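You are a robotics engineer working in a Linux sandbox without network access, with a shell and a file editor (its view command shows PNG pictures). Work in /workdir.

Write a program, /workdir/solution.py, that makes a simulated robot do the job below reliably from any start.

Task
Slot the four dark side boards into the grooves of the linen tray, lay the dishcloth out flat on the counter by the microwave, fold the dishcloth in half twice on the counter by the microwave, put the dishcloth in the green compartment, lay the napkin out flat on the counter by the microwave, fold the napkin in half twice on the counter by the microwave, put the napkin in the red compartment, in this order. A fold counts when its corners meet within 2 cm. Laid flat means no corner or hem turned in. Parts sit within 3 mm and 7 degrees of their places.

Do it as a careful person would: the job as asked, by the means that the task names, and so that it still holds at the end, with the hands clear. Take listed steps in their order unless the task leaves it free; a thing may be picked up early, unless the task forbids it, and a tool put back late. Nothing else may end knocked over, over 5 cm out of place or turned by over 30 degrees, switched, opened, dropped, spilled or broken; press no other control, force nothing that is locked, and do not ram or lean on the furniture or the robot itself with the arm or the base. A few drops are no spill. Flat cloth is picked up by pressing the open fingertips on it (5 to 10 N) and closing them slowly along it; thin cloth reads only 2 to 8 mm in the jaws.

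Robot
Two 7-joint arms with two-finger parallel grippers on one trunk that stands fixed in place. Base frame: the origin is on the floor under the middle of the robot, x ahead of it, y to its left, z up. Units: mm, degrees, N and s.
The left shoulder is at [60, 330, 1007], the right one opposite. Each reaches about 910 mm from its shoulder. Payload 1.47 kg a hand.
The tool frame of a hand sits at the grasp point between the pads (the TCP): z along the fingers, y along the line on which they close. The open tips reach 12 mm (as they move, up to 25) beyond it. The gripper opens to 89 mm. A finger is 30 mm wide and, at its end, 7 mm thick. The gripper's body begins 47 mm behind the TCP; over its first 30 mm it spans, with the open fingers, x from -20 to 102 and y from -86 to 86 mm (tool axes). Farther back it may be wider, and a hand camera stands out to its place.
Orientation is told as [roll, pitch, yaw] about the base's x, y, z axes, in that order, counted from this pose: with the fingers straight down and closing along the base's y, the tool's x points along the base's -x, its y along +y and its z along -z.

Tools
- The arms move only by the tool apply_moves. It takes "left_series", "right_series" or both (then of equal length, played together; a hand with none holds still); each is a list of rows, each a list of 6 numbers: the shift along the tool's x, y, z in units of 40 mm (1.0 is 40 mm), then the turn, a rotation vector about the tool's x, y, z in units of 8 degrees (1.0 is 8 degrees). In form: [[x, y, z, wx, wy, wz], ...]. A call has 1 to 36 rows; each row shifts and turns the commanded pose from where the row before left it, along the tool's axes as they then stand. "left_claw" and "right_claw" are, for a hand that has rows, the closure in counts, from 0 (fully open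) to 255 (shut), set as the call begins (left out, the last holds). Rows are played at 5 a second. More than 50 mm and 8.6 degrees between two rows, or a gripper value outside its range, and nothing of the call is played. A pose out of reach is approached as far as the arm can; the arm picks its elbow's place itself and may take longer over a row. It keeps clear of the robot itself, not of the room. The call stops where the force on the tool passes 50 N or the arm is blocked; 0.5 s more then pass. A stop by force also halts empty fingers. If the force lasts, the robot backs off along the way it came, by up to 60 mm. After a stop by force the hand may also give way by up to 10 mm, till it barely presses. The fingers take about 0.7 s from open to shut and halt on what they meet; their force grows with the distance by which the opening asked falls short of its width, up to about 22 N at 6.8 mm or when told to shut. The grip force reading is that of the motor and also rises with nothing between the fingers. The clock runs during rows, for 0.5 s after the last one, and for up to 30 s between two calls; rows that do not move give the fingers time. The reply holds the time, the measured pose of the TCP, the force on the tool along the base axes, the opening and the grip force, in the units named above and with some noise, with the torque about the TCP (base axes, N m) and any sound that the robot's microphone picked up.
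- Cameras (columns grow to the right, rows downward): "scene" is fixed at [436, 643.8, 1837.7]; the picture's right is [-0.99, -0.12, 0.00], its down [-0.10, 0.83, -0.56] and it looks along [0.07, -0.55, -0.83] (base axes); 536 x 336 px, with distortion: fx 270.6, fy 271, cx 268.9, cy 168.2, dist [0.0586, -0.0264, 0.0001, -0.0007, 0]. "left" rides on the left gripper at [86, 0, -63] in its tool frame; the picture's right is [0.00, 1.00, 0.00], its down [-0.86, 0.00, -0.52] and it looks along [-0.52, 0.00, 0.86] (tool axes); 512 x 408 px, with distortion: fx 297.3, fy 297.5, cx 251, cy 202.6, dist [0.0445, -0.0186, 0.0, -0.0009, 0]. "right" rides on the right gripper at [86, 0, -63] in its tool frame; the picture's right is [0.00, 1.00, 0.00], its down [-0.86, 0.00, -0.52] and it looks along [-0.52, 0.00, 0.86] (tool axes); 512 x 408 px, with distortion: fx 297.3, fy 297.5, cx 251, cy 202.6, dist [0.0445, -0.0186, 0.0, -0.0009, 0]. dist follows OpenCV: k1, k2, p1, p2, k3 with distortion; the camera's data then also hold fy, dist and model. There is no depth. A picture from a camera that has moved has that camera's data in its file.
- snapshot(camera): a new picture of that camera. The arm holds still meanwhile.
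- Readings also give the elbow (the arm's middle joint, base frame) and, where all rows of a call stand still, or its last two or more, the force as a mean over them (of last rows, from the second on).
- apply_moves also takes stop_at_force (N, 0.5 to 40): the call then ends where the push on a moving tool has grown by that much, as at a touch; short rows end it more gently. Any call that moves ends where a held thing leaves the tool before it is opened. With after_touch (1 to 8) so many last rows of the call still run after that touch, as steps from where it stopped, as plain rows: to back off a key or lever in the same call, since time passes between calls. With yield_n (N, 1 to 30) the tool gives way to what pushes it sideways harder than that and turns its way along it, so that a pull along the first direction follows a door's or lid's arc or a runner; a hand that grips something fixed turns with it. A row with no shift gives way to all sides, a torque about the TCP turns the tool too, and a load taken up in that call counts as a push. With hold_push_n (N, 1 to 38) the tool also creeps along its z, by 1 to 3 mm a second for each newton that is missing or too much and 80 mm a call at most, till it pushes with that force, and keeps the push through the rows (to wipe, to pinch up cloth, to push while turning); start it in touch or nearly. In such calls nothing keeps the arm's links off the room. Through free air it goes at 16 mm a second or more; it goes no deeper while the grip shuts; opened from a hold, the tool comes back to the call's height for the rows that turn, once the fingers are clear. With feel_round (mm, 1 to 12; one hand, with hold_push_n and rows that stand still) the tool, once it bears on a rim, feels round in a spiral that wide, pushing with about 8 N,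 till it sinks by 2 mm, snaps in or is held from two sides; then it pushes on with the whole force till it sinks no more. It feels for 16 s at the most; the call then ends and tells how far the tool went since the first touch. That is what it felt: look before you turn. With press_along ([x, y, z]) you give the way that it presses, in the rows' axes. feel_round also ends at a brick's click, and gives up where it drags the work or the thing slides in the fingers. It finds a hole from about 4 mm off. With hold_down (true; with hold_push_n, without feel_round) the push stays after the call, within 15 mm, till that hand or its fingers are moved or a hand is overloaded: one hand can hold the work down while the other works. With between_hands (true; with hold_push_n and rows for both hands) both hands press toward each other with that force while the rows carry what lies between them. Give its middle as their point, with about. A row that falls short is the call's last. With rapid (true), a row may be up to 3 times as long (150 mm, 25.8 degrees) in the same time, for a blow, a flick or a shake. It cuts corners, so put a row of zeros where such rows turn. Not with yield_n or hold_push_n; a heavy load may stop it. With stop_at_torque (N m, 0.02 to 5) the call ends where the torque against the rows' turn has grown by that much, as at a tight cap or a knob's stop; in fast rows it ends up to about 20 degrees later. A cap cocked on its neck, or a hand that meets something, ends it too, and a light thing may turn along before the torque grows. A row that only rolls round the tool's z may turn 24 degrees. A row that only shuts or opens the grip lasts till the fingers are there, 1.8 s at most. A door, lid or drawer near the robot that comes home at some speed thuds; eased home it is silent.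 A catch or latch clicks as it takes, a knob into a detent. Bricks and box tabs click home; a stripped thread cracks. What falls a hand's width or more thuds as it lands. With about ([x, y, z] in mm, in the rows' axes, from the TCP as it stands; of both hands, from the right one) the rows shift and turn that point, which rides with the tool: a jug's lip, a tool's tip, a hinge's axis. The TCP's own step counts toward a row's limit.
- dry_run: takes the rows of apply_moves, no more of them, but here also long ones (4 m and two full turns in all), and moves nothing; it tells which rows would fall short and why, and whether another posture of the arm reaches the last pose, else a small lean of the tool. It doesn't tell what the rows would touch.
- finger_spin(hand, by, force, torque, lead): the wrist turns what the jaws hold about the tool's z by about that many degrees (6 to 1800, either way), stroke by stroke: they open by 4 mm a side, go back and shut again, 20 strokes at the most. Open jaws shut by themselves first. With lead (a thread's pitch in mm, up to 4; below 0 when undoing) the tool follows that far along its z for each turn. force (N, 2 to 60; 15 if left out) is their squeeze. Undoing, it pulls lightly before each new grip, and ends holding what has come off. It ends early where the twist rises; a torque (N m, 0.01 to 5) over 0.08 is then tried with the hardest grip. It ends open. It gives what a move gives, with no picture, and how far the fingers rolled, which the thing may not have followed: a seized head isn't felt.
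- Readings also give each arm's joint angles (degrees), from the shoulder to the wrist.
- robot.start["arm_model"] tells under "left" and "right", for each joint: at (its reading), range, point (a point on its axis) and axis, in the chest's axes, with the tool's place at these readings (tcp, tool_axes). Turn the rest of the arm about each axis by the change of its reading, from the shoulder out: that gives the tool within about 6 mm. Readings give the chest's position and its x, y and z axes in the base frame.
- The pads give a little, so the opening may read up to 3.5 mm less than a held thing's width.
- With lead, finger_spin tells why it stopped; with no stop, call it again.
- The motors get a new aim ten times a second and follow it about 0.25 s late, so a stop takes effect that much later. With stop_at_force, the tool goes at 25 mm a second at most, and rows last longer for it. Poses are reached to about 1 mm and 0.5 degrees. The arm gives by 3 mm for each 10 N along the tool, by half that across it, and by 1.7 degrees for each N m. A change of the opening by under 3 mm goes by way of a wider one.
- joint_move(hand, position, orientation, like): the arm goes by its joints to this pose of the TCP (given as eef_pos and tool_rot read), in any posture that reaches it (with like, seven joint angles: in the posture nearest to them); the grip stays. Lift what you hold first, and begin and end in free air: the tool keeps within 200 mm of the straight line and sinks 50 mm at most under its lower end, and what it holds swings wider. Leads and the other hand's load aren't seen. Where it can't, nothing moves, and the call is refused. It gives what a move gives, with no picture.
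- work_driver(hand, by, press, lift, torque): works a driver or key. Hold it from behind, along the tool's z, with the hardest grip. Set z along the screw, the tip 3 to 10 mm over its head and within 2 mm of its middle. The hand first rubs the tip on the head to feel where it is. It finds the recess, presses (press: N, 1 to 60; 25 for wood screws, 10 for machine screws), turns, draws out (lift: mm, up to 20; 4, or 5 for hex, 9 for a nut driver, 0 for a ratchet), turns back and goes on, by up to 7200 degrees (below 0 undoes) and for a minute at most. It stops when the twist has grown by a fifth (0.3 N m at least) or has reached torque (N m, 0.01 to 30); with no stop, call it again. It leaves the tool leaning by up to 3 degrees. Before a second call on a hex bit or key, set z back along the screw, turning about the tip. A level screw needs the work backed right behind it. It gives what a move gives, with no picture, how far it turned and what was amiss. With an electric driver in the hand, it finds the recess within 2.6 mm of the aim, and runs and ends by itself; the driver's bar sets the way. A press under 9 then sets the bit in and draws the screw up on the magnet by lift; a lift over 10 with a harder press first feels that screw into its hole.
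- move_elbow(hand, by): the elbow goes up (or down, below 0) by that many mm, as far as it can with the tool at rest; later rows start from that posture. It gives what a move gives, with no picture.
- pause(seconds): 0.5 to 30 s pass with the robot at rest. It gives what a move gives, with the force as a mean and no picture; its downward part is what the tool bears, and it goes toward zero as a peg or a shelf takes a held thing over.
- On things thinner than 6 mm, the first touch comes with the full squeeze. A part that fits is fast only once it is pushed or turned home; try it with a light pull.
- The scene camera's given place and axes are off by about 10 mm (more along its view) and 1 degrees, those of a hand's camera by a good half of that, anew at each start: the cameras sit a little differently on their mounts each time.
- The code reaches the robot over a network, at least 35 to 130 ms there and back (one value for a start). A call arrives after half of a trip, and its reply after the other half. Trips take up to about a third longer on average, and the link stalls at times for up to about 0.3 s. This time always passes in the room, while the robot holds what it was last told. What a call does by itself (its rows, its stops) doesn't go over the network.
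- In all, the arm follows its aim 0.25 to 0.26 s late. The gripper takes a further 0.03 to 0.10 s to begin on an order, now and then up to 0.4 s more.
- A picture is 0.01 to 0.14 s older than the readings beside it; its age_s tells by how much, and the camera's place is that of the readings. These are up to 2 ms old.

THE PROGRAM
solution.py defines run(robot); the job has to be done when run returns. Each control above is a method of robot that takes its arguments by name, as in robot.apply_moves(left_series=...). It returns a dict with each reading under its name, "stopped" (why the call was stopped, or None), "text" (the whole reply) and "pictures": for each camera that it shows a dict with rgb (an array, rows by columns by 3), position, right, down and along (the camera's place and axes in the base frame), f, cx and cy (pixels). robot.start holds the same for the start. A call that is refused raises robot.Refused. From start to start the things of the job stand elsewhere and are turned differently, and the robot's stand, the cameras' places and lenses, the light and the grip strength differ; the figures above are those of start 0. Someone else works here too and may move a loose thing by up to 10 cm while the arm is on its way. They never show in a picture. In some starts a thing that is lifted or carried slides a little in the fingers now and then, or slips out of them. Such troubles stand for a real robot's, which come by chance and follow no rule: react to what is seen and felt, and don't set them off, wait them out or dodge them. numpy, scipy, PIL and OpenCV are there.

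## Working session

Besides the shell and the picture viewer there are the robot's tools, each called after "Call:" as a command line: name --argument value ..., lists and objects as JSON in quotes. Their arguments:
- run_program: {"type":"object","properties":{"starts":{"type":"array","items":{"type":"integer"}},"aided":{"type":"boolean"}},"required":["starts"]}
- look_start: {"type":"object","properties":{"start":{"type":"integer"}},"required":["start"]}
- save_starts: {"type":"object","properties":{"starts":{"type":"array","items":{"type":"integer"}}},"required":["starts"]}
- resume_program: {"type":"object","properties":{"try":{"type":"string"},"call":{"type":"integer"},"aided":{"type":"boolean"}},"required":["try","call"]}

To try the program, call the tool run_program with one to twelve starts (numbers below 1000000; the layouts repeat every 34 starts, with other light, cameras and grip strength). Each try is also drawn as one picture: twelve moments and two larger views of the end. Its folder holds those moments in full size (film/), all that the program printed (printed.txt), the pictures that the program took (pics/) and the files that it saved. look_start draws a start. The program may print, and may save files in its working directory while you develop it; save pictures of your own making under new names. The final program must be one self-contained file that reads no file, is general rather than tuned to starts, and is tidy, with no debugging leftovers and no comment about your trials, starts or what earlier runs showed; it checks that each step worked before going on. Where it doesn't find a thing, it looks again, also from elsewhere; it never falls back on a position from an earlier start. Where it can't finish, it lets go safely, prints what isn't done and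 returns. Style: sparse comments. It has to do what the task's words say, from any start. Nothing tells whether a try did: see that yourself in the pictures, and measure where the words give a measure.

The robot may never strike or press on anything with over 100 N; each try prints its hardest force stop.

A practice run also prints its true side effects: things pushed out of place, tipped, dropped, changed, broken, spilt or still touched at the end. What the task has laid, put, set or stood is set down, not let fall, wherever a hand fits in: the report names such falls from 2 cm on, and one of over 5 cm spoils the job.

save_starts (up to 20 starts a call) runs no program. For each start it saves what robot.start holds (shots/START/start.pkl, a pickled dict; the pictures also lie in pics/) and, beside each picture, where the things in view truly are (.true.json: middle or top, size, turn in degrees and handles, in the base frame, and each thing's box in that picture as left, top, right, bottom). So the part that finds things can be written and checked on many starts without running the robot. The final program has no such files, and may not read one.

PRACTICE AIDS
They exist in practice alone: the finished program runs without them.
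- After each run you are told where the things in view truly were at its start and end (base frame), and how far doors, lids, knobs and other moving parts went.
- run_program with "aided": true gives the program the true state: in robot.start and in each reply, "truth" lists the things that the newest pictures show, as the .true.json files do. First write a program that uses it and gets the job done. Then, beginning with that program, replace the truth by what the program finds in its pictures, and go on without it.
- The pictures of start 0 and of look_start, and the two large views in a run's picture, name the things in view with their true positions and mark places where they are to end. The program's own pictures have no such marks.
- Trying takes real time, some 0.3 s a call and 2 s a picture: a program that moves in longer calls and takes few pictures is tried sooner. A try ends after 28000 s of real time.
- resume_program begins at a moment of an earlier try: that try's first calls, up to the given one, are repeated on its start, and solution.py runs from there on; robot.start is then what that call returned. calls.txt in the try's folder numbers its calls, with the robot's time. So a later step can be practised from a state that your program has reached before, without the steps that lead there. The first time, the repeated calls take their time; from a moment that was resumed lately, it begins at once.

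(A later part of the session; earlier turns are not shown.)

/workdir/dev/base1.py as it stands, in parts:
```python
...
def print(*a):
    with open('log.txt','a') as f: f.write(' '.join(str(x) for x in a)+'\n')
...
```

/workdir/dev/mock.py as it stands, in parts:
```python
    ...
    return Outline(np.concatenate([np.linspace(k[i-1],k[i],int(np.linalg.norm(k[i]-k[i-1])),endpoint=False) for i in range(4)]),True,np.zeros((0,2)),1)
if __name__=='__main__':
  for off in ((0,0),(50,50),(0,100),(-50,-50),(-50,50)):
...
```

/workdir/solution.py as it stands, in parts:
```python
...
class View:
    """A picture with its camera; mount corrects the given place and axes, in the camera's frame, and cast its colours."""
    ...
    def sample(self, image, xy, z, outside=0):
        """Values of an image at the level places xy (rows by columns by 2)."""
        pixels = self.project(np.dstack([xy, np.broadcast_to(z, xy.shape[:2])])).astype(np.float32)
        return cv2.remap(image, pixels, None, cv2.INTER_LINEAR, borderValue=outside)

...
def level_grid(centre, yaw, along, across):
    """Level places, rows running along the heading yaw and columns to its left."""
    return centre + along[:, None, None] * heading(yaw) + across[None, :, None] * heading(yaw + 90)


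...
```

Call:
run_program --starts '[510,514,516,518,519,520,521,522,523,525,527,528]'

```text
start 510: the program ran to its end; ended at 1415 s after 902 calls; force stops 0; side effects: none; picture: runs/076_start510/film.png
truly, at the start (base frame, mm): side board middle [509.0, -393.0, 942.0], turned -4.0 degrees; side board middle [506.0, -427.0, 942.0], turned -4.0 degrees; side board middle [504.0, -461.0, 942.0], turned -4.0 degrees; side board middle [501.0, -495.0, 942.0], turned -4.0 degrees; dishcloth middle [631.0, 150.0, 929.0], its own corners [[591.0, 243.0, 929.0], [699.0, 179.0, 911.0], [693.0, 146.0, 920.0], [516.0, 171.0, 911.0]], 26% lying open; counter by the microwave top [630.0, 250.0, 910.0], turned -90.0 degrees; green compartment top [502.0, -242.0, 926.0], turned -90.0 degrees; napkin middle [775.0, 393.0, 933.0], its own corners [[786.0, 369.0, 911.0], [751.0, 288.0, 913.0], [796.0, 324.0, 911.0], [776.0, 477.0, 911.0]], 20% lying open; red compartment top [502.0, -48.0, 926.0], turned -90.0 degrees; linen tray middle [505.0, -145.0, 933.0], turned -90.0 degrees
truly, at the end (base frame, mm): side board middle [599.0, -243.0, 942.0], turned 90.0 degrees; side board middle [600.0, -48.0, 942.0], turned 90.0 degrees; side board middle [502.0, 49.0, 942.0], turned 0.0 degrees; side board middle [503.0, -340.0, 942.0], turned 0.0 degrees; dishcloth middle [464.0, 212.0, 910.0], its own corners [[335.0, 297.0, 894.0], [608.0, 272.0, 919.0], [607.0, 265.0, 911.0], [338.0, 268.0, 882.0]], 47% lying open; counter by the microwave top [630.0, 250.0, 910.0], turned -90.0 degrees; green compartment top [502.0, -242.0, 926.0], turned -90.0 degrees; napkin middle [775.0, 393.0, 933.0], its own corners [[786.0, 369.0, 911.0], [751.0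, 288.0, 913.0], [797.0, 324.0, 911.0], [776.0, 477.0, 910.0]], 20% lying open; red compartment top [502.0, -48.0, 926.0], turned -90.0 degrees; slotted rack middle [505.0, -444.0, 918.0], turned -94.0 degrees; cheddar strip middle [457.0, -572.0, 920.0], turned -2.0 degrees; cheddar strip middle [553.0, -572.0, 920.0], turned 2.0 degrees; linen tray middle [505.0, -145.0, 933.0], turned -90.0 degrees; ham strip middle [457.0, -644.0, 921.0], turned -2.0 degrees; ham strip middle [553.0, -644.0, 921.0], turned 2.0 degrees; bread slice middle [712.0, -269.0, 928.0]
truly, parts that move: microwave power dial turns from 0 (shut) to 180 (open) degrees: 180 at the start, 180 to 180 on the way, 180 at the end; microwave timer dial turns from 0 (shut) to 300 (open) degrees: 0 at the start, 0 to 0 on the way, 0 at the end; microwave door turns from 0 (shut) to 100 (open) degrees: 0 at the start, 0 to 0 on the way, 0 at the end; left cabinet drawer slides from 0 (shut) to 475 (open) mm: 0 at the start, 0 to 0 on the way, 0 at the end
Not done (it could not be laid flat and folded): flatten, fold and stow the dishcloth; flatten, fold and stow the napkin.

start 514: the program ran to its end; ended at 1211 s after 763 calls; force stops 0; side effects: none; picture: runs/076_start514/film.png
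truly, at the start (base frame, mm): side board middle [505.0, -384.0, 942.0], turned 2.0 degrees; side board middle [506.0, -417.0, 942.0], turned 2.0 degrees; side board middle [508.0, -451.0, 942.0], turned 2.0 degrees; side board middle [509.0, -485.0, 942.0], turned 2.0 degrees; dishcloth middle [631.0, 150.0, 929.0], its own corners [[591.0, 243.0, 929.0], [699.0, 179.0, 911.0], [693.0, 146.0, 920.0], [516.0, 171.0, 911.0]], 26% lying open; counter by the microwave top [630.0, 250.0, 910.0], turned -90.0 degrees; green compartment top [502.0, -242.0, 926.0], turned -90.0 degrees; napkin middle [775.0, 393.0, 933.0], its own corners [[786.0, 369.0, 911.0], [751.0, 288.0, 913.0], [796.0, 324.0, 911.0], [776.0, 477.0, 911.0]], 20% lying open; red compartment top [502.0, -48.0, 926.0], turned -90.0 degrees; linen tray middle [505.0, -145.0, 933.0], turned -90.0 degrees; slotted rack middle [507.0, -434.0, 918.0], turned -88.0 degrees
truly, at the end (base frame, mm): side board middle [599.0, -244.0, 942.0], turned 90.0 degrees; side board middle [598.0, -48.0, 942.0], turned 90.0 degrees; side board middle [501.0, 48.0, 942.0], turned 0.0 degrees; side board middle [503.0, -340.0, 942.0], turned 0.0 degrees; dishcloth middle [496.0, -243.0, 930.0], its own corners [[424.0, -177.0, 931.0], [430.0, -176.0, 934.0], [426.0, -177.0, 927.0], [425.0, -178.0, 928.0]], 26% lying open; counter by the microwave top [630.0, 250.0, 910.0], turned -90.0 degrees; green compartment top [502.0, -243.0, 926.0], turned -90.0 degrees; napkin middle [498.0, -47.0, 929.0], its own corners [[428.0, 17.0, 934.0], [428.0, 20.0, 930.0], [423.0, 17.0, 930.0], [422.0, 19.0, 929.0]], 27% lying open; red compartment top [501.0, -49.0, 926.0], turned -90.0 degrees; slotted rack middle [506.0, -420.0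, 918.0], turned -87.0 degrees; cheddar strip middle [457.0, -572.0, 920.0], turned -2.0 degrees; cheddar strip middle [553.0, -572.0, 920.0], turned 2.0 degrees; linen tray middle [505.0, -146.0, 933.0], turned -90.0 degrees; ham strip middle [457.0, -644.0, 921.0], turned -2.0 degrees; ham strip middle [553.0, -644.0, 921.0], turned 2.0 degrees; bread slice middle [712.0, -269.0, 928.0]
truly, parts that move: microwave power dial turns from 0 (shut) to 180 (open) degrees: 180 at the start, 180 to 180 on the way, 180 at the end; microwave timer dial turns from 0 (shut) to 300 (open) degrees: 0 at the start, 0 to 0 on the way, 0 at the end; microwave door turns from 0 (shut) to 100 (open) degrees: 0 at the start, 0 to 0 on the way, 0 at the end; left cabinet drawer slides from 0 (shut) to 475 (open) mm: 0 at the start, 0 to 0 on the way, 0 at the end

start 516: the program ran to its end; ended at 780 s after 469 calls; force stops 0; side effects: none; picture: runs/076_start516/film.png
truly, at the start (base frame, mm): side board middle [489.0, -381.0, 942.0], turned 0.0 degrees; side board middle [489.0, -415.0, 942.0], turned 0.0 degrees; side board middle [489.0, -449.0, 942.0], turned 0.0 degrees; side board middle [489.0, -483.0, 942.0], turned 0.0 degrees; dishcloth middle [631.0, 150.0, 929.0], its own corners [[591.0, 243.0, 929.0], [699.0, 179.0, 911.0], [693.0, 146.0, 920.0], [516.0, 171.0, 911.0]], 26% lying open; counter by the microwave top [630.0, 250.0, 910.0], turned -90.0 degrees; green compartment top [502.0, -242.0, 926.0], turned -90.0 degrees; napkin middle [775.0, 393.0, 933.0], its own corners [[786.0, 369.0, 911.0], [751.0, 288.0, 913.0], [796.0, 324.0, 911.0], [776.0, 477.0, 911.0]], 20% lying open; red compartment top [502.0, -48.0, 926.0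], turned -90.0 degrees; linen tray middle [505.0, -145.0, 933.0], turned -90.0 degrees
truly, at the end (base frame, mm): side board middle [599.0, -244.0, 942.0], turned 90.0 degrees; side board middle [598.0, -48.0, 942.0], turned 90.0 degrees; side board middle [502.0, 47.0, 942.0], turned 0.0 degrees; side board middle [502.0, -341.0, 942.0], turned 0.0 degrees; dishcloth middle [492.0, -241.0, 930.0], its own corners [[426.0, -172.0, 934.0], [424.0, -176.0, 938.0], [426.0, -172.0, 939.0], [428.0, -172.0, 931.0]], 25% lying open; counter by the microwave top [630.0, 250.0, 910.0], turned -90.0 degrees; green compartment top [501.0, -244.0, 926.0], turned -90.0 degrees; napkin middle [487.0, -50.0, 929.0], its own corners [[418.0, 18.0, 933.0], [420.0, 26.0, 933.0], [419.0, 24.0, 929.0], [422.0, 18.0, 933.0]], 27% lying open; red compartment top [501.0, -50.0, 926.0], turned -90.0 degrees; slotted rack middle [489.0, -426.0, 918.0], turned -90.0 degrees; cheddar strip middle [457.0, -572.0, 920.0], turned -2.0 degrees; cheddar strip middle [553.0, -572.0, 920.0], turned 2.0 degrees; linen tray middle [504.0, -147.0, 933.0], turned -90.0 degrees; ham strip middle [457.0, -644.0, 921.0], turned -2.0 degrees; ham strip middle [553.0, -644.0, 921.0], turned 2.0 degrees; bread slice middle [712.0, -269.0, 928.0]
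truly, parts that move: microwave power dial turns from 0 (shut) to 180 (open) degrees: 180 at the start, 180 to 180 on the way, 180 at the end; middle cabinet drawer slides from 0 (shut) to 475 (open) mm: 0 at the start, 0 to 0 on the way, 0 at the end; microwave timer dial turns from 0 (shut) to 300 (open) degrees: 0 at the start, 0 to 0 on the way, 0 at the end; left cabinet drawer slides from 0 (shut) to 475 (open) mm: 0 at the start, 0 to 0 on the way, 0 at the end; microwave door turns from 0 (shut) to 100 (open) degrees: 0 at the start, 0 to 0 on the way, 0 at the end

start 518: the program ran to its end; ended at 1643 s after 999 calls; force stops 0; side effects: none; picture: runs/076_start518/film.png
truly, at the start (base frame, mm): side board middle [531.0, -353.0, 942.0], turned 1.0 degrees; side board middle [532.0, -387.0, 942.0], turned 1.0 degrees; side board middle [532.0, -421.0, 942.0], turned 1.0 degrees; side board middle [533.0, -455.0, 942.0], turned 1.0 degrees; dishcloth middle [681.0, 200.0, 929.0], its own corners [[641.0, 293.0, 929.0], [749.0, 229.0, 911.0], [743.0, 196.0, 920.0], [566.0, 221.0, 911.0]], 26% lying open; counter by the microwave top [680.0, 300.0, 910.0], turned -90.0 degrees; green compartment top [552.0, -192.0, 926.0], turned -90.0 degrees; napkin middle [825.0, 443.0, 933.0], its own corners [[836.0, 419.0, 911.0], [801.0, 338.0, 913.0], [846.0, 374.0, 911.0], [826.0, 527.0, 911.0]], 20% lying open; red compartment top [552.0, 2.0, 926.0], turned -90.0 degrees; linen tray middle [555.0, -95.0, 933.0], turned -90.0 degrees
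truly, at the end (base frame, mm): side board middle [648.0, -196.0, 942.0], turned 90.0 degrees; side board middle [649.0, -1.0, 942.0], turned 90.0 degrees; side board middle [553.0, 96.0, 942.0], turned 0.0 degrees; side board middle [551.0, -292.0, 942.0], turned 0.0 degrees; dishcloth middle [549.0, -194.0, 930.0], its own corners [[478.0, -130.0, 932.0], [480.0, -131.0, 936.0], [481.0, -127.0, 938.0], [481.0, -128.0, 930.0]], 25% lying open; counter by the microwave top [680.0, 300.0, 910.0], turned -90.0 degrees; green compartment top [551.0, -195.0, 926.0], turned -90.0 degrees; napkin middle [558.0, 361.0, 918.0], its own corners [[698.0, 375.0, 911.0], [619.0, 276.0, 919.0], [422.0, 340.0, 911.0], [435.0, 441.0, 911.0]], 41% lying open; red compartment top [552.0, -1.0, 926.0], turned -90.0 degrees; slotted rack middle [532.0, -404.0, 918.0], turned -89.0 degrees; cheddar strip middle [507.0, -522.0, 920.0], turned -2.0 degrees; cheddar strip middle [603.0, -522.0, 920.0], turned 2.0 degrees; ham strip middle [507.0, -594.0, 921.0], turned -2.0 degrees; ham strip middle [603.0, -594.0, 921.0], turned 2.0 degrees; filling tray middle [555.0, -630.0, 914.0], turned -90.0 degrees; tomato slice middle [507.0, -666.0, 921.0], turned -2.0 degrees
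truly, parts that move: microwave power dial turns from 0 (shut) to 180 (open) degrees: 180 at the start, 180 to 180 on the way, 180 at the end; microwave door turns from 0 (shut) to 100 (open) degrees: 0 at the start, 0 to 0 on the way, 0 at the end; left cabinet drawer slides from 0 (shut) to 475 (open) mm: 0 at the start, 0 to 0 on the way, 0 at the end; microwave timer dial turns from 0 (shut) to 300 (open) degrees: 0 at the start, 0 to 0 on the way, 0 at the end
Not done (it could not be laid flat and folded): flatten, fold and stow the napkin.

start 519: the program ran to its end; ended at 710 s after 447 calls; force stops 0; side effects: none; picture: runs/076_start519/film.png
truly, at the start (base frame, mm): side board middle [516.0, -386.0, 942.0], turned 3.0 degrees; side board middle [517.0, -420.0, 942.0], turned 3.0 degrees; side board middle [519.0, -454.0, 942.0], turned 3.0 degrees; side board middle [521.0, -488.0, 942.0], turned 3.0 degrees; dishcloth middle [631.0, 150.0, 929.0], its own corners [[591.0, 243.0, 929.0], [699.0, 179.0, 911.0], [693.0, 146.0, 920.0], [516.0, 171.0, 911.0]], 26% lying open; counter by the microwave top [630.0, 250.0, 910.0], turned -90.0 degrees; green compartment top [502.0, -242.0, 926.0], turned -90.0 degrees; napkin middle [775.0, 393.0, 933.0], its own corners [[786.0, 369.0, 911.0], [751.0, 288.0, 913.0], [796.0, 324.0, 911.0], [776.0, 477.0, 911.0]], 20% lying open; red compartment top [502.0, -48.0, 926.0], turned -90.0 degrees; linen tray middle [505.0, -145.0, 933.0], turned -90.0 degrees; slotted rack middle [518.0, -437.0, 918.0], turned -87.0 degrees
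truly, at the end (base frame, mm): side board middle [598.0, -245.0, 942.0], turned 90.0 degrees; side board middle [598.0, -48.0, 942.0], turned 90.0 degrees; side board middle [502.0, 48.0, 942.0], turned 0.0 degrees; side board middle [501.0, -340.0, 942.0], turned 0.0 degrees; dishcloth middle [496.0, -242.0, 931.0], its own corners [[426.0, -178.0, 934.0], [426.0, -176.0, 938.0], [428.0, -173.0, 938.0], [428.0, -178.0, 931.0]], 27% lying open; counter by the microwave top [630.0, 250.0, 910.0], turned -90.0 degrees; green compartment top [501.0, -243.0, 926.0], turned -90.0 degrees; napkin middle [497.0, -42.0, 929.0], its own corners [[424.0, 23.0, 936.0], [421.0, 18.0, 929.0], [420.0, 23.0, 928.0], [423.0, 24.0, 928.0]], 26% lying open; red compartment top [501.0, -49.0, 926.0], turned -90.0 degrees; slotted rack middle [518.0, -437.0, 918.0], turned -87.0 degrees; cheddar strip middle [457.0, -572.0, 920.0], turned -2.0 degrees; cheddar strip middle [553.0, -572.0, 920.0], turned 2.0 degrees; linen tray middle [504.0, -146.0, 933.0], turned -90.0 degrees; ham strip middle [457.0, -644.0, 921.0], turned -2.0 degrees; bread slice middle [712.0, -269.0, 928.0]; ham strip middle [553.0, -644.0, 921.0], turned 2.0 degrees
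truly, parts that move: microwave power dial turns from 0 (shut) to 180 (open) degrees: 180 at the start, 180 to 180 on the way, 180 at the end; microwave timer dial turns from 0 (shut) to 300 (open) degrees: 0 at the start, 0 to 0 on the way, 0 at the end; microwave door turns from 0 (shut) to 100 (open) degrees: 0 at the start, 0 to 0 on the way, 0 at the end; left cabinet drawer slides from 0 (shut) to 475 (open) mm: 0 at the start, 0 to 0 on the way, 0 at the end

start 520: the program ran to its end; ended at 716 s after 442 calls; force stops 0; side effects: none; picture: runs/076_start520/film.png
truly, at the start (base frame, mm): side board middle [516.0, -386.0, 942.0], turned 4.0 degrees; side board middle [519.0, -420.0, 942.0], turned 4.0 degrees; side board middle [521.0, -454.0, 942.0], turned 4.0 degrees; side board middle [524.0, -488.0, 942.0], turned 4.0 degrees; dishcloth middle [631.0, 150.0, 929.0], its own corners [[591.0, 243.0, 929.0], [699.0, 179.0, 911.0], [693.0, 146.0, 920.0], [516.0, 171.0, 911.0]], 26% lying open; counter by the microwave top [630.0, 250.0, 910.0], turned -90.0 degrees; green compartment top [502.0, -242.0, 926.0], turned -90.0 degrees; napkin middle [775.0, 393.0, 933.0], its own corners [[786.0, 369.0, 911.0], [751.0, 288.0, 913.0], [796.0, 324.0, 911.0], [776.0, 477.0, 911.0]], 20% lying open; red compartment top [502.0, -48.0, 926.0], turned -90.0 degrees; ham strip middle [457.0, -644.0, 921.0], turned -2.0 degrees; cheddar strip middle [457.0, -572.0, 920.0], turned -2.0 degrees; tomato slice middle [457.0, -716.0, 921.0], turned -2.0 degrees; filling tray middle [505.0, -680.0, 914.0], turned -90.0 degrees; mozzarella slice middle [457.0, -788.0, 921.0], turned -2.0 degrees; ham strip middle [553.0, -644.0, 921.0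], turned 2.0 degrees; cheddar strip middle [553.0, -572.0, 920.0], turned 2.0 degrees
truly, at the end (base frame, mm): side board middle [599.0, -243.0, 942.0], turned 90.0 degrees; side board middle [598.0, -47.0, 942.0], turned 90.0 degrees; side board middle [501.0, 49.0, 942.0], turned 0.0 degrees; side board middle [502.0, -339.0, 942.0], turned 0.0 degrees; dishcloth middle [498.0, -240.0, 930.0], its own corners [[427.0, -179.0, 932.0], [431.0, -179.0, 934.0], [429.0, -171.0, 927.0], [428.0, -172.0, 929.0]], 27% lying open; counter by the microwave top [630.0, 250.0, 910.0], turned -90.0 degrees; green compartment top [502.0, -242.0, 926.0], turned -90.0 degrees; napkin middle [498.0, -46.0, 929.0], its own corners [[430.0, 21.0, 936.0], [426.0, 18.0, 930.0], [424.0, 22.0, 930.0], [424.0, 23.0, 929.0]], 25% lying open; red compartment top [501.0, -48.0, 926.0], turned -90.0 degrees; slotted rack middle [521.0, -439.0, 918.0], turned -86.0 degrees; cheddar strip middle [457.0, -572.0, 920.0], turned -2.0 degrees; cheddar strip middle [553.0, -572.0, 920.0], turned 2.0 degrees; linen tray middle [504.0, -145.0, 933.0], turned -90.0 degrees; ham strip middle [457.0, -644.0, 921.0], turned -2.0 degrees; ham strip middle [553.0, -644.0, 921.0], turned 2.0 degrees; bread slice middle [712.0, -269.0, 928.0]
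truly, parts that move: microwave power dial turns from 0 (shut) to 180 (open) degrees: 180 at the start, 180 to 180 on the way, 180 at the end; microwave timer dial turns from 0 (shut) to 300 (open) degrees: 0 at the start, 0 to 0 on the way, 0 at the end; microwave door turns from 0 (shut) to 100 (open) degrees: 0 at the start, 0 to 0 on the way, 0 at the end; left cabinet drawer slides from 0 (shut) to 475 (open) mm: 0 at the start, 0 to 0 on the way, 0 at the end; middle cabinet drawer slides from 0 (shut) to 475 (open) mm: 0 at the start, 0 to 0 on the way, 0 at the end

start 521: the program ran to its end; ended at 688 s after 428 calls; force stops 0; side effects: none; picture: runs/076_start521/film.png
truly, at the start (base frame, mm): side board middle [477.0, -389.0, 942.0], turned 1.0 degrees; side board middle [477.0, -423.0, 942.0], turned 1.0 degrees; side board middle [478.0, -457.0, 942.0], turned 1.0 degrees; side board middle [479.0, -491.0, 942.0], turned 1.0 degrees; dishcloth middle [631.0, 150.0, 929.0], its own corners [[591.0, 243.0, 929.0], [699.0, 179.0, 911.0], [693.0, 146.0, 920.0], [516.0, 171.0, 911.0]], 26% lying open; counter by the microwave top [630.0, 250.0, 910.0], turned -90.0 degrees; green compartment top [502.0, -242.0, 926.0], turned -90.0 degrees; napkin middle [775.0, 393.0, 933.0], its own corners [[786.0, 369.0, 911.0], [751.0, 288.0, 913.0], [796.0, 324.0, 911.0], [776.0, 477.0, 911.0]], 20% lying open; red compartment top [502.0, -48.0, 926.0], turned -90.0 degrees; linen tray middle [505.0, -145.0, 933.0], turned -90.0 degrees; slotted rack middle [478.0, -440.0, 918.0], turned -89.0 degrees
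truly, at the end (base frame, mm): side board middle [599.0, -246.0, 942.0], turned 90.0 degrees; side board middle [599.0, -50.0, 942.0], turned 90.0 degrees; side board middle [502.0, 46.0, 942.0], turned 0.0 degrees; side board middle [501.0, -343.0, 942.0], turned 0.0 degrees; dishcloth middle [497.0, -243.0, 930.0], its own corners [[426.0, -183.0, 932.0], [434.0, -181.0, 934.0], [425.0, -176.0, 927.0], [426.0, -175.0, 928.0]], 27% lying open; counter by the microwave top [630.0, 250.0, 910.0], turned -90.0 degrees; green compartment top [501.0, -245.0, 926.0], turned -90.0 degrees; napkin middle [494.0, -51.0, 929.0], its own corners [[425.0, 13.0, 933.0], [420.0, 9.0, 929.0], [421.0, 17.0, 929.0], [421.0, 19.0, 928.0]], 27% lying open; red compartment top [501.0, -51.0, 926.0], turned -90.0 degrees; slotted rack middle [478.0, -439.0, 918.0], turned -89.0 degrees; cheddar strip middle [457.0, -572.0, 920.0], turned -2.0 degrees; cheddar strip middle [553.0, -572.0, 920.0], turned 2.0 degrees; linen tray middle [504.0, -148.0, 933.0], turned -90.0 degrees; ham strip middle [457.0, -644.0, 921.0], turned -2.0 degrees; bread slice middle [712.0, -269.0, 928.0]; ham strip middle [553.0, -644.0, 921.0], turned 2.0 degrees
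truly, parts that move: microwave power dial turns from 0 (shut) to 180 (open) degrees: 180 at the start, 180 to 180 on the way, 180 at the end; microwave timer dial turns from 0 (shut) to 300 (open) degrees: 0 at the start, 0 to 0 on the way, 0 at the end; microwave door turns from 0 (shut) to 100 (open) degrees: 0 at the start, 0 to 0 on the way, 0 at the end; left cabinet drawer slides from 0 (shut) to 475 (open) mm: 0 at the start, 0 to 0 on the way, 0 at the end

start 522: the program ran to its end; ended at 1353 s after 874 calls; force stops 0; side effects: none; picture: runs/076_start522/film.png
truly, at the start (base frame, mm): side board middle [525.0, -346.0, 942.0], turned 3.0 degrees; side board middle [526.0, -380.0, 942.0], turned 3.0 degrees; side board middle [528.0, -414.0, 942.0], turned 3.0 degrees; side board middle [530.0, -448.0, 942.0], turned 3.0 degrees; dishcloth middle [681.0, 200.0, 929.0], its own corners [[641.0, 293.0, 929.0], [749.0, 229.0, 911.0], [743.0, 196.0, 920.0], [566.0, 221.0, 911.0]], 26% lying open; counter by the microwave top [680.0, 300.0, 910.0], turned -90.0 degrees; green compartment top [552.0, -192.0, 926.0], turned -90.0 degrees; napkin middle [825.0, 443.0, 933.0], its own corners [[836.0, 419.0, 911.0], [801.0, 338.0, 913.0], [846.0, 374.0, 911.0], [826.0, 527.0, 911.0]], 20% lying open; red compartment top [552.0, 2.0, 926.0], turned -90.0 degrees; linen tray middle [555.0, -95.0, 933.0], turned -90.0 degrees; slotted rack middle [527.0, -397.0, 918.0], turned -87.0 degrees
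truly, at the end (base frame, mm): side board middle [649.0, -194.0, 942.0], turned 90.0 degrees; side board middle [650.0, 1.0, 942.0], turned 90.0 degrees; side board middle [553.0, 97.0, 942.0], turned 0.0 degrees; side board middle [552.0, -290.0, 942.0], turned 0.0 degrees; dishcloth middle [585.0, 327.0, 912.0], its own corners [[726.0, 184.0, 921.0], [726.0, 462.0, 924.0], [448.0, 472.0, 920.0], [443.0, 192.0, 923.0]], 99% lying open; counter by the microwave top [680.0, 300.0, 910.0], turned -90.0 degrees; green compartment top [552.0, -193.0, 926.0], turned -90.0 degrees; napkin middle [825.0, 443.0, 933.0], its own corners [[836.0, 419.0, 911.0], [800.0, 338.0, 913.0], [846.0, 374.0, 911.0], [826.0, 527.0, 911.0]], 20% lying open; red compartment top [552.0, 1.0, 926.0], turned -90.0 degrees; slotted rack middle [528.0, -399.0, 918.0], turned -87.0 degrees; cheddar strip middle [507.0, -522.0, 920.0], turned -2.0 degrees; cheddar strip middle [603.0, -522.0, 920.0], turned 2.0 degrees; ham strip middle [507.0, -594.0, 921.0], turned -2.0 degrees; ham strip middle [603.0, -594.0, 921.0], turned 2.0 degrees; filling tray middle [555.0, -630.0, 914.0], turned -90.0 degrees; tomato slice middle [507.0, -666.0, 921.0], turned -2.0 degrees
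truly, parts that move: microwave power dial turns from 0 (shut) to 180 (open) degrees: 180 at the start, 180 to 180 on the way, 180 at the end; microwave door turns from 0 (shut) to 100 (open) degrees: 0 at the start, 0 to 0 on the way, 0 at the end; left cabinet drawer slides from 0 (shut) to 475 (open) mm: 0 at the start, 0 to 0 on the way, 0 at the end
Not done (it could not be laid flat and folded): flatten, fold and stow the dishcloth; flatten, fold and stow the napkin.

start 523: the program ran to its end; ended at 1839 s after 1121 calls; force stops 0; side effects: none; picture: runs/076_start523/film.png
truly, at the start (base frame, mm): side board middle [499.0, -389.0, 942.0], turned 4.0 degrees; side board middle [501.0, -423.0, 942.0], turned 4.0 degrees; side board middle [503.0, -457.0, 942.0], turned 4.0 degrees; side board middle [505.0, -490.0, 942.0], turned 4.0 degrees; dishcloth middle [631.0, 150.0, 929.0], its own corners [[591.0, 243.0, 929.0], [699.0, 179.0, 911.0], [693.0, 146.0, 920.0], [516.0, 171.0, 911.0]], 26% lying open; counter by the microwave top [630.0, 250.0, 910.0], turned -90.0 degrees; green compartment top [502.0, -242.0, 926.0], turned -90.0 degrees; napkin middle [775.0, 393.0, 933.0], its own corners [[786.0, 369.0, 911.0], [751.0, 288.0, 913.0], [796.0, 324.0, 911.0], [776.0, 477.0, 911.0]], 20% lying open; red compartment top [502.0, -48.0, 926.0], turned -90.0 degrees; linen tray middle [505.0, -145.0, 933.0], turned -90.0 degrees; slotted rack middle [502.0, -440.0, 918.0], turned -86.0 degrees
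truly, at the end (base frame, mm): side board middle [600.0, -243.0, 942.0], turned 90.0 degrees; side board middle [600.0, -48.0, 942.0], turned 90.0 degrees; side board middle [503.0, 49.0, 942.0], turned 0.0 degrees; side board middle [504.0, -340.0, 942.0], turned 0.0 degrees; dishcloth middle [501.0, -239.0, 930.0], its own corners [[427.0, -178.0, 929.0], [433.0, -178.0, 944.0], [431.0, -177.0, 943.0], [429.0, -185.0, 939.0]], 26% lying open; counter by the microwave top [630.0, 250.0, 910.0], turned -90.0 degrees; green compartment top [503.0, -243.0, 926.0], turned -90.0 degrees; napkin middle [501.0, -49.0, 930.0], its own corners [[434.0, 14.0, 934.0], [431.0, 22.0, 940.0], [426.0, 25.0, 934.0], [437.0, 7.0, 935.0]], 27% lying open; red compartment top [502.0, -49.0, 926.0], turned -90.0 degrees; slotted rack middle [501.0, -435.0, 918.0], turned -86.0 degrees; cheddar strip middle [457.0, -572.0, 920.0], turned -2.0 degrees; cheddar strip middle [553.0, -572.0, 920.0], turned 2.0 degrees; linen tray middle [506.0, -146.0, 933.0], turned -90.0 degrees; ham strip middle [457.0, -644.0, 921.0], turned -2.0 degrees; bread slice middle [712.0, -269.0, 928.0]; ham strip middle [553.0, -644.0, 921.0], turned 2.0 degrees
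truly, parts that move: microwave power dial turns from 0 (shut) to 180 (open) degrees: 180 at the start, 180 to 180 on the way, 180 at the end; microwave timer dial turns from 0 (shut) to 300 (open) degrees: 0 at the start, 0 to 0 on the way, 0 at the end; microwave door turns from 0 (shut) to 100 (open) degrees: 0 at the start, 0 to 0 on the way, 0 at the end; left cabinet drawer slides from 0 (shut) to 475 (open) mm: 0 at the start, 0 to 0 on the way, 0 at the end; middle cabinet drawer slides from 0 (shut) to 475 (open) mm: 0 at the start, 0 to 0 on the way, 0 at the end

start 525: the program ran to its end; ended at 355 s after 271 calls; force stops 0; side effects: none; picture: runs/076_start525/film.png
truly, at the start (base frame, mm): side board middle [441.0, -349.0, 942.0], turned -3.0 degrees; side board middle [439.0, -383.0, 942.0], turned -3.0 degrees; side board middle [437.0, -417.0, 942.0], turned -3.0 degrees; side board middle [435.0, -451.0, 942.0], turned -3.0 degrees; dishcloth middle [581.0, 200.0, 929.0], its own corners [[541.0, 293.0, 929.0], [648.0, 229.0, 911.0], [643.0, 196.0, 920.0], [466.0, 221.0, 911.0]], 26% lying open; counter by the microwave top [580.0, 300.0, 910.0], turned -90.0 degrees; green compartment top [452.0, -192.0, 926.0], turned -90.0 degrees; napkin middle [725.0, 443.0, 933.0], its own corners [[736.0, 419.0, 911.0], [701.0, 338.0, 913.0], [746.0, 374.0, 911.0], [726.0, 527.0, 911.0]], 20% lying open; red compartment top [452.0, 2.0, 926.0], turned -90.0 degrees; linen tray middle [455.0, -95.0, 933.0], turned -90.0 degrees; slotted rack middle [438.0, -400.0, 918.0], turned -93.0 degrees; bread slice middle [662.0, -219.0, 928.0]
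truly, at the end (base frame, mm): side board middle [514.0, -190.0, 929.0], turned 88.0 degrees; side board middle [546.0, -193.0, 942.0], turned 90.0 degrees; side board middle [548.0, 4.0, 942.0], turned 90.0 degrees; side board middle [451.0, 100.0, 942.0], turned 0.0 degrees; dishcloth middle [581.0, 200.0, 929.0], its own corners [[541.0, 293.0, 929.0], [648.0, 229.0, 911.0], [643.0, 196.0, 920.0], [466.0, 221.0, 911.0]], 26% lying open; counter by the microwave top [580.0, 300.0, 910.0], turned -90.0 degrees; green compartment top [452.0, -192.0, 926.0], turned -90.0 degrees; napkin middle [725.0, 443.0, 933.0], its own corners [[736.0, 419.0, 911.0], [701.0, 338.0, 913.0], [746.0, 374.0, 911.0], [726.0, 527.0, 911.0]], 20% lying open; red compartment top [451.0, 2.0, 926.0], turned -90.0 degrees; slotted rack middle [439.0, -400.0, 918.0], turned -93.0 degrees; cheddar strip middle [503.0, -522.0, 920.0], turned 2.0 degrees; cheddar strip middle [407.0, -522.0, 920.0], turned -2.0 degrees; ham strip middle [503.0, -594.0, 921.0], turned 2.0 degrees; ham strip middle [407.0, -594.0, 921.0], turned -2.0 degrees; filling tray middle [455.0, -630.0, 914.0], turned -90.0 degrees; high heat spatula middle [750.0, -405.0, 926.0], turned 177.0 degrees
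truly, parts that move: microwave door turns from 0 (shut) to 100 (open) degrees: 0 at the start, 0 to 0 on the way, 0 at the end; left cabinet drawer slides from 0 (shut) to 475 (open) mm: 0 at the start, 0 to 0 on the way, 0 at the end; microwave power dial turns from 0 (shut) to 180 (open) degrees: 180 at the start, 180 to 180 on the way, 180 at the end
Not done (a side board could not be picked up): slot the side boards into the tray; flatten, fold and stow the dishcloth; flatten, fold and stow the napkin.

start 527: the program ran to its end; ended at 655 s after 421 calls; force stops 0; side effects: none; picture: runs/076_start527/film.png
truly, at the start (base frame, mm): side board middle [482.0, -389.0, 942.0], turned 4.0 degrees; side board middle [484.0, -423.0, 942.0], turned 4.0 degrees; side board middle [486.0, -457.0, 942.0], turned 4.0 degrees; side board middle [488.0, -491.0, 942.0], turned 4.0 degrees; dishcloth middle [631.0, 150.0, 929.0], its own corners [[591.0, 243.0, 929.0], [699.0, 179.0, 911.0], [693.0, 146.0, 920.0], [516.0, 171.0, 911.0]], 26% lying open; counter by the microwave top [630.0, 250.0, 910.0], turned -90.0 degrees; green compartment top [502.0, -242.0, 926.0], turned -90.0 degrees; napkin middle [775.0, 393.0, 933.0], its own corners [[786.0, 369.0, 911.0], [751.0, 288.0, 913.0], [796.0, 324.0, 911.0], [776.0, 477.0, 911.0]], 20% lying open; red compartment top [502.0, -48.0, 926.0], turned -90.0 degrees; linen tray middle [505.0, -145.0, 933.0], turned -90.0 degrees; slotted rack middle [485.0, -440.0, 918.0], turned -86.0 degrees
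truly, at the end (base frame, mm): side board middle [599.0, -244.0, 942.0], turned 90.0 degrees; side board middle [599.0, -47.0, 942.0], turned 90.0 degrees; side board middle [501.0, 49.0, 942.0], turned 0.0 degrees; side board middle [502.0, -339.0, 942.0], turned 0.0 degrees; dishcloth middle [496.0, -239.0, 930.0], its own corners [[426.0, -178.0, 933.0], [430.0, -179.0, 935.0], [421.0, -172.0, 927.0], [422.0, -172.0, 929.0]], 27% lying open; counter by the microwave top [630.0, 250.0, 910.0], turned -90.0 degrees; green compartment top [501.0, -243.0, 926.0], turned -90.0 degrees; napkin middle [498.0, -48.0, 929.0], its own corners [[431.0, 17.0, 939.0], [438.0, 10.0, 928.0], [423.0, 20.0, 928.0], [421.0, 18.0, 928.0]], 26% lying open; red compartment top [501.0, -49.0, 926.0], turned -90.0 degrees; slotted rack middle [485.0, -438.0, 918.0], turned -86.0 degrees; cheddar strip middle [457.0, -572.0, 920.0], turned -2.0 degrees; cheddar strip middle [553.0, -572.0, 920.0], turned 2.0 degrees; linen tray middle [504.0, -146.0, 933.0], turned -90.0 degrees; ham strip middle [457.0, -644.0, 921.0], turned -2.0 degrees; ham strip middle [553.0, -644.0, 921.0], turned 2.0 degrees; bread slice middle [712.0, -269.0, 928.0]
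truly, parts that move: microwave power dial turns from 0 (shut) to 180 (open) degrees: 180 at the start, 180 to 180 on the way, 180 at the end; microwave timer dial turns from 0 (shut) to 300 (open) degrees: 0 at the start, 0 to 0 on the way, 0 at the end; microwave door turns from 0 (shut) to 100 (open) degrees: 0 at the start, 0 to 0 on the way, 0 at the end; left cabinet drawer slides from 0 (shut) to 475 (open) mm: 0 at the start, 0 to 0 on the way, 0 at the end; middle cabinet drawer slides from 0 (shut) to 475 (open) mm: 0 at the start, 0 to 0 on the way, 0 at the end

start 528: the program ran to its end; ended at 808 s after 520 calls; force stops 0; side effects: none; picture: runs/076_start528/film.png
truly, at the start (base frame, mm): side board middle [500.0, -395.0, 942.0], turned -3.0 degrees; side board middle [498.0, -429.0, 942.0], turned -3.0 degrees; side board middle [497.0, -463.0, 942.0], turned -3.0 degrees; side board middle [495.0, -497.0, 942.0], turned -3.0 degrees; dishcloth middle [631.0, 150.0, 929.0], its own corners [[591.0, 243.0, 929.0], [699.0, 179.0, 911.0], [693.0, 146.0, 920.0], [516.0, 171.0, 911.0]], 26% lying open; counter by the microwave top [630.0, 250.0, 910.0], turned -90.0 degrees; green compartment top [502.0, -242.0, 926.0], turned -90.0 degrees; napkin middle [775.0, 393.0, 933.0], its own corners [[786.0, 369.0, 911.0], [751.0, 288.0, 913.0], [796.0, 324.0, 911.0], [776.0, 477.0, 911.0]], 20% lying open; red compartment top [502.0, -48.0, 926.0], turned -90.0 degrees; linen tray middle [505.0, -145.0, 933.0], turned -90.0 degrees
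truly, at the end (base frame, mm): side board middle [599.0, -245.0, 942.0], turned 90.0 degrees; side board middle [600.0, -49.0, 942.0], turned 90.0 degrees; side board middle [503.0, 48.0, 942.0], turned 0.0 degrees; side board middle [502.0, -341.0, 942.0], turned 0.0 degrees; dishcloth middle [499.0, -242.0, 930.0], its own corners [[428.0, -177.0, 932.0], [434.0, -178.0, 933.0], [428.0, -173.0, 927.0], [428.0, -175.0, 929.0]], 27% lying open; counter by the microwave top [630.0, 250.0, 910.0], turned -90.0 degrees; green compartment top [502.0, -244.0, 926.0], turned -90.0 degrees; napkin middle [495.0, -50.0, 930.0], its own corners [[426.0, 19.0, 936.0], [425.0, 21.0, 936.0], [422.0, 20.0, 930.0], [434.0, 14.0, 934.0]], 27% lying open; red compartment top [502.0, -50.0, 926.0], turned -90.0 degrees; slotted rack middle [497.0, -442.0, 918.0], turned -93.0 degrees; cheddar strip middle [457.0, -572.0, 920.0], turned -2.0 degrees; cheddar strip middle [553.0, -572.0, 920.0], turned 2.0 degrees; linen tray middle [505.0, -147.0, 933.0], turned -90.0 degrees; ham strip middle [457.0, -644.0, 921.0], turned -2.0 degrees; ham strip middle [553.0, -644.0, 921.0], turned 2.0 degrees; bread slice middle [712.0, -269.0, 928.0]
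truly, parts that move: microwave power dial turns from 0 (shut) to 180 (open) degrees: 180 at the start, 180 to 180 on the way, 180 at the end; microwave door turns from 0 (shut) to 100 (open) degrees: 0 at the start, 0 to 0 on the way, 0 at the end; left cabinet drawer slides from 0 (shut) to 475 (open) mm: 0 at the start, 0 to 0 on the way, 0 at the end; microwave timer dial turns from 0 (shut) to 300 (open) degrees: 0 at the start, 0 to 0 on the way, 0 at the end
```

```bash
cd /workdir && ls runs/076_start522 && ls runs/076_start522/pics | wc -l && ls runs/076_start522/pics | tail -5 && sed -n 200,215p runs/076_start522/calls.txt | cut -c1-250; cat runs/076_start522/pics/$(ls runs/076_start522/pics | grep json | tail -1); cat dev/mont.py; nproc
```

```text
calls.txt
film
film.png
pics
printed.txt
solution.py
154
873_left.png
895_left.json
895_left.png
915_left.json
915_left.png
200 277.5 s apply_moves
201 278.3 s apply_moves
202 279.1 s apply_moves
203 280.4 s apply_moves
204 281.7 s apply_moves
205 283.0 s apply_moves
206 284.3 s apply_moves
207 286.0 s apply_moves
208 286.1 s snapshot
209 289.5 s apply_moves
210 290.9 s apply_moves
211 291.7 s apply_moves
212 292.9 s apply_moves
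213 293.8 s apply_moves
214 294.8 s apply_moves
215 296.4 s apply_moves
{"position": [636.5, 316.3, 1379.9], "right": [0.0011, -1.0, 0.0021], "down": [-0.9884, -0.0008, 0.1518], "along": [-0.1518, -0.0023, -0.9884], "f": 297.3, "cx": 251.0, "cy": 202.6, "fy": 297.5, "dist": [0.0445, -0.0186, 0.0, -0.0009, 0], "model": "radial", "age_s": 0.093}import sys,cv2,numpy as np,glob,os
# mont.py cols scale files...
cols=int(sys.argv[1]); sc=float(sys.argv[2]); fs=sys.argv[3:]
ims=[]
for f in fs:
    a=cv2.imread(f); a=cv2.resize(a,None,fx=sc,fy=sc,interpolation=cv2.INTER_CUBIC if sc>1 else cv2.INTER_AREA)
    cv2.putText(a,os.path.basename(f)[:-4],(4,14),0,0.5,(0,0,0),3);cv2.putText(a,os.path.basename(f)[:-4],(4,14),0,0.5,(0,255,255),1)
    ims.append(a)
H=max(a.shape[0] for a in ims);W=max(a.shape[1] for a in ims)
rows=(len(ims)+cols-1)//cols
m=np.zeros((rows*H,cols*W,3),np.uint8)
for i,a in enumerate(ims): m[i//cols*H:i//cols*H+a.shape[0],i%cols*W:i%cols*W+a.shape[1]]=a
cv2.imwrite('/workdir/dev/v.png',m)
2
```

```bash
cd /workdir && cat > dev/ov.py <<'E'
# ov.py run/start from to cols size : top-down crops of the left-hand overlook pictures
import sys,glob,json,os,cv2,numpy as np
sys.path.insert(0,'/workdir')
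import solution as S
def load(f):
    p=json.load(open(f[:-4]+'.json')); p['rgb']=cv2.imread(f)[...,::-1].copy(); return p
def offs(s):
    l=s%34
    return np.array((50,50) if l in(3,7,8,12,20,23,25) else (-50,50) if l in (5,15,30) else (-50,-50) if l==14 else (0,100) if l==33 else (0,0))
if __name__=='__main__':
    r,s=sys.argv[1].split('/'); a,b,cols,size=map(int,sys.argv[2:6])
    d='runs/%s_start%s'%(r,s)
    times=[float(l.split()[1]) for l in open(d+'/calls.txt') if 'snapshot' in l]
    fs=sorted(glob.glob(d+'/pics/*.png'),key=lambda f:int(os.path.basename(f).split('_')[0]))
    fs=[f for f in fs if not os.path.basename(f).startswith('000')]
    ims=[]
    g=S.level_grid(np.array([520,290.])+offs(int(s)),180,np.linspace(-230,230,size),np.linspace(-230,230,size))
    for f,t in zip(fs,times):
        if 'left' not in f or not a<=t<=b: continue
        p=load(f); v=S.View(p)
        im=v.sample(p['rgb'][...,::-1].copy(),g,912) if p['position'][2]>1250 else cv2.resize(p['rgb'][...,::-1],(size,size))
        im=np.ascontiguousarray(im)
        tx='%d %s'%(t,os.path.basename(f).split('_')[0])
        cv2.putText(im,tx,(2,12),0,0.42,(0,0,0),3);cv2.putText(im,tx,(2,12),0,0.42,(0,255,255),1); ims.append(im)
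    rows=(len(ims)+cols-1)//cols
    m=np.zeros((rows*size,cols*size,3),np.uint8)
    for i,x in enumerate(ims): m[i//cols*size:(i//cols+1)*size,i%cols*size:(i%cols+1)*size]=x
    cv2.imwrite(sys.argv[6] if len(sys.argv)>6 else 'dev/v.png',m); print(len(fs),len(times),len(ims))
E
python3 dev/ov.py 076/522 150 2000 9 200 dev/v1.png; python3 dev/ov.py 076/510 150 2000 9 200 dev/v2.png; python3 dev/ov.py 076/518 150 2000 10 190 dev/v3.png
```

```text
74 74 48
83 83 57
89 89 62
```

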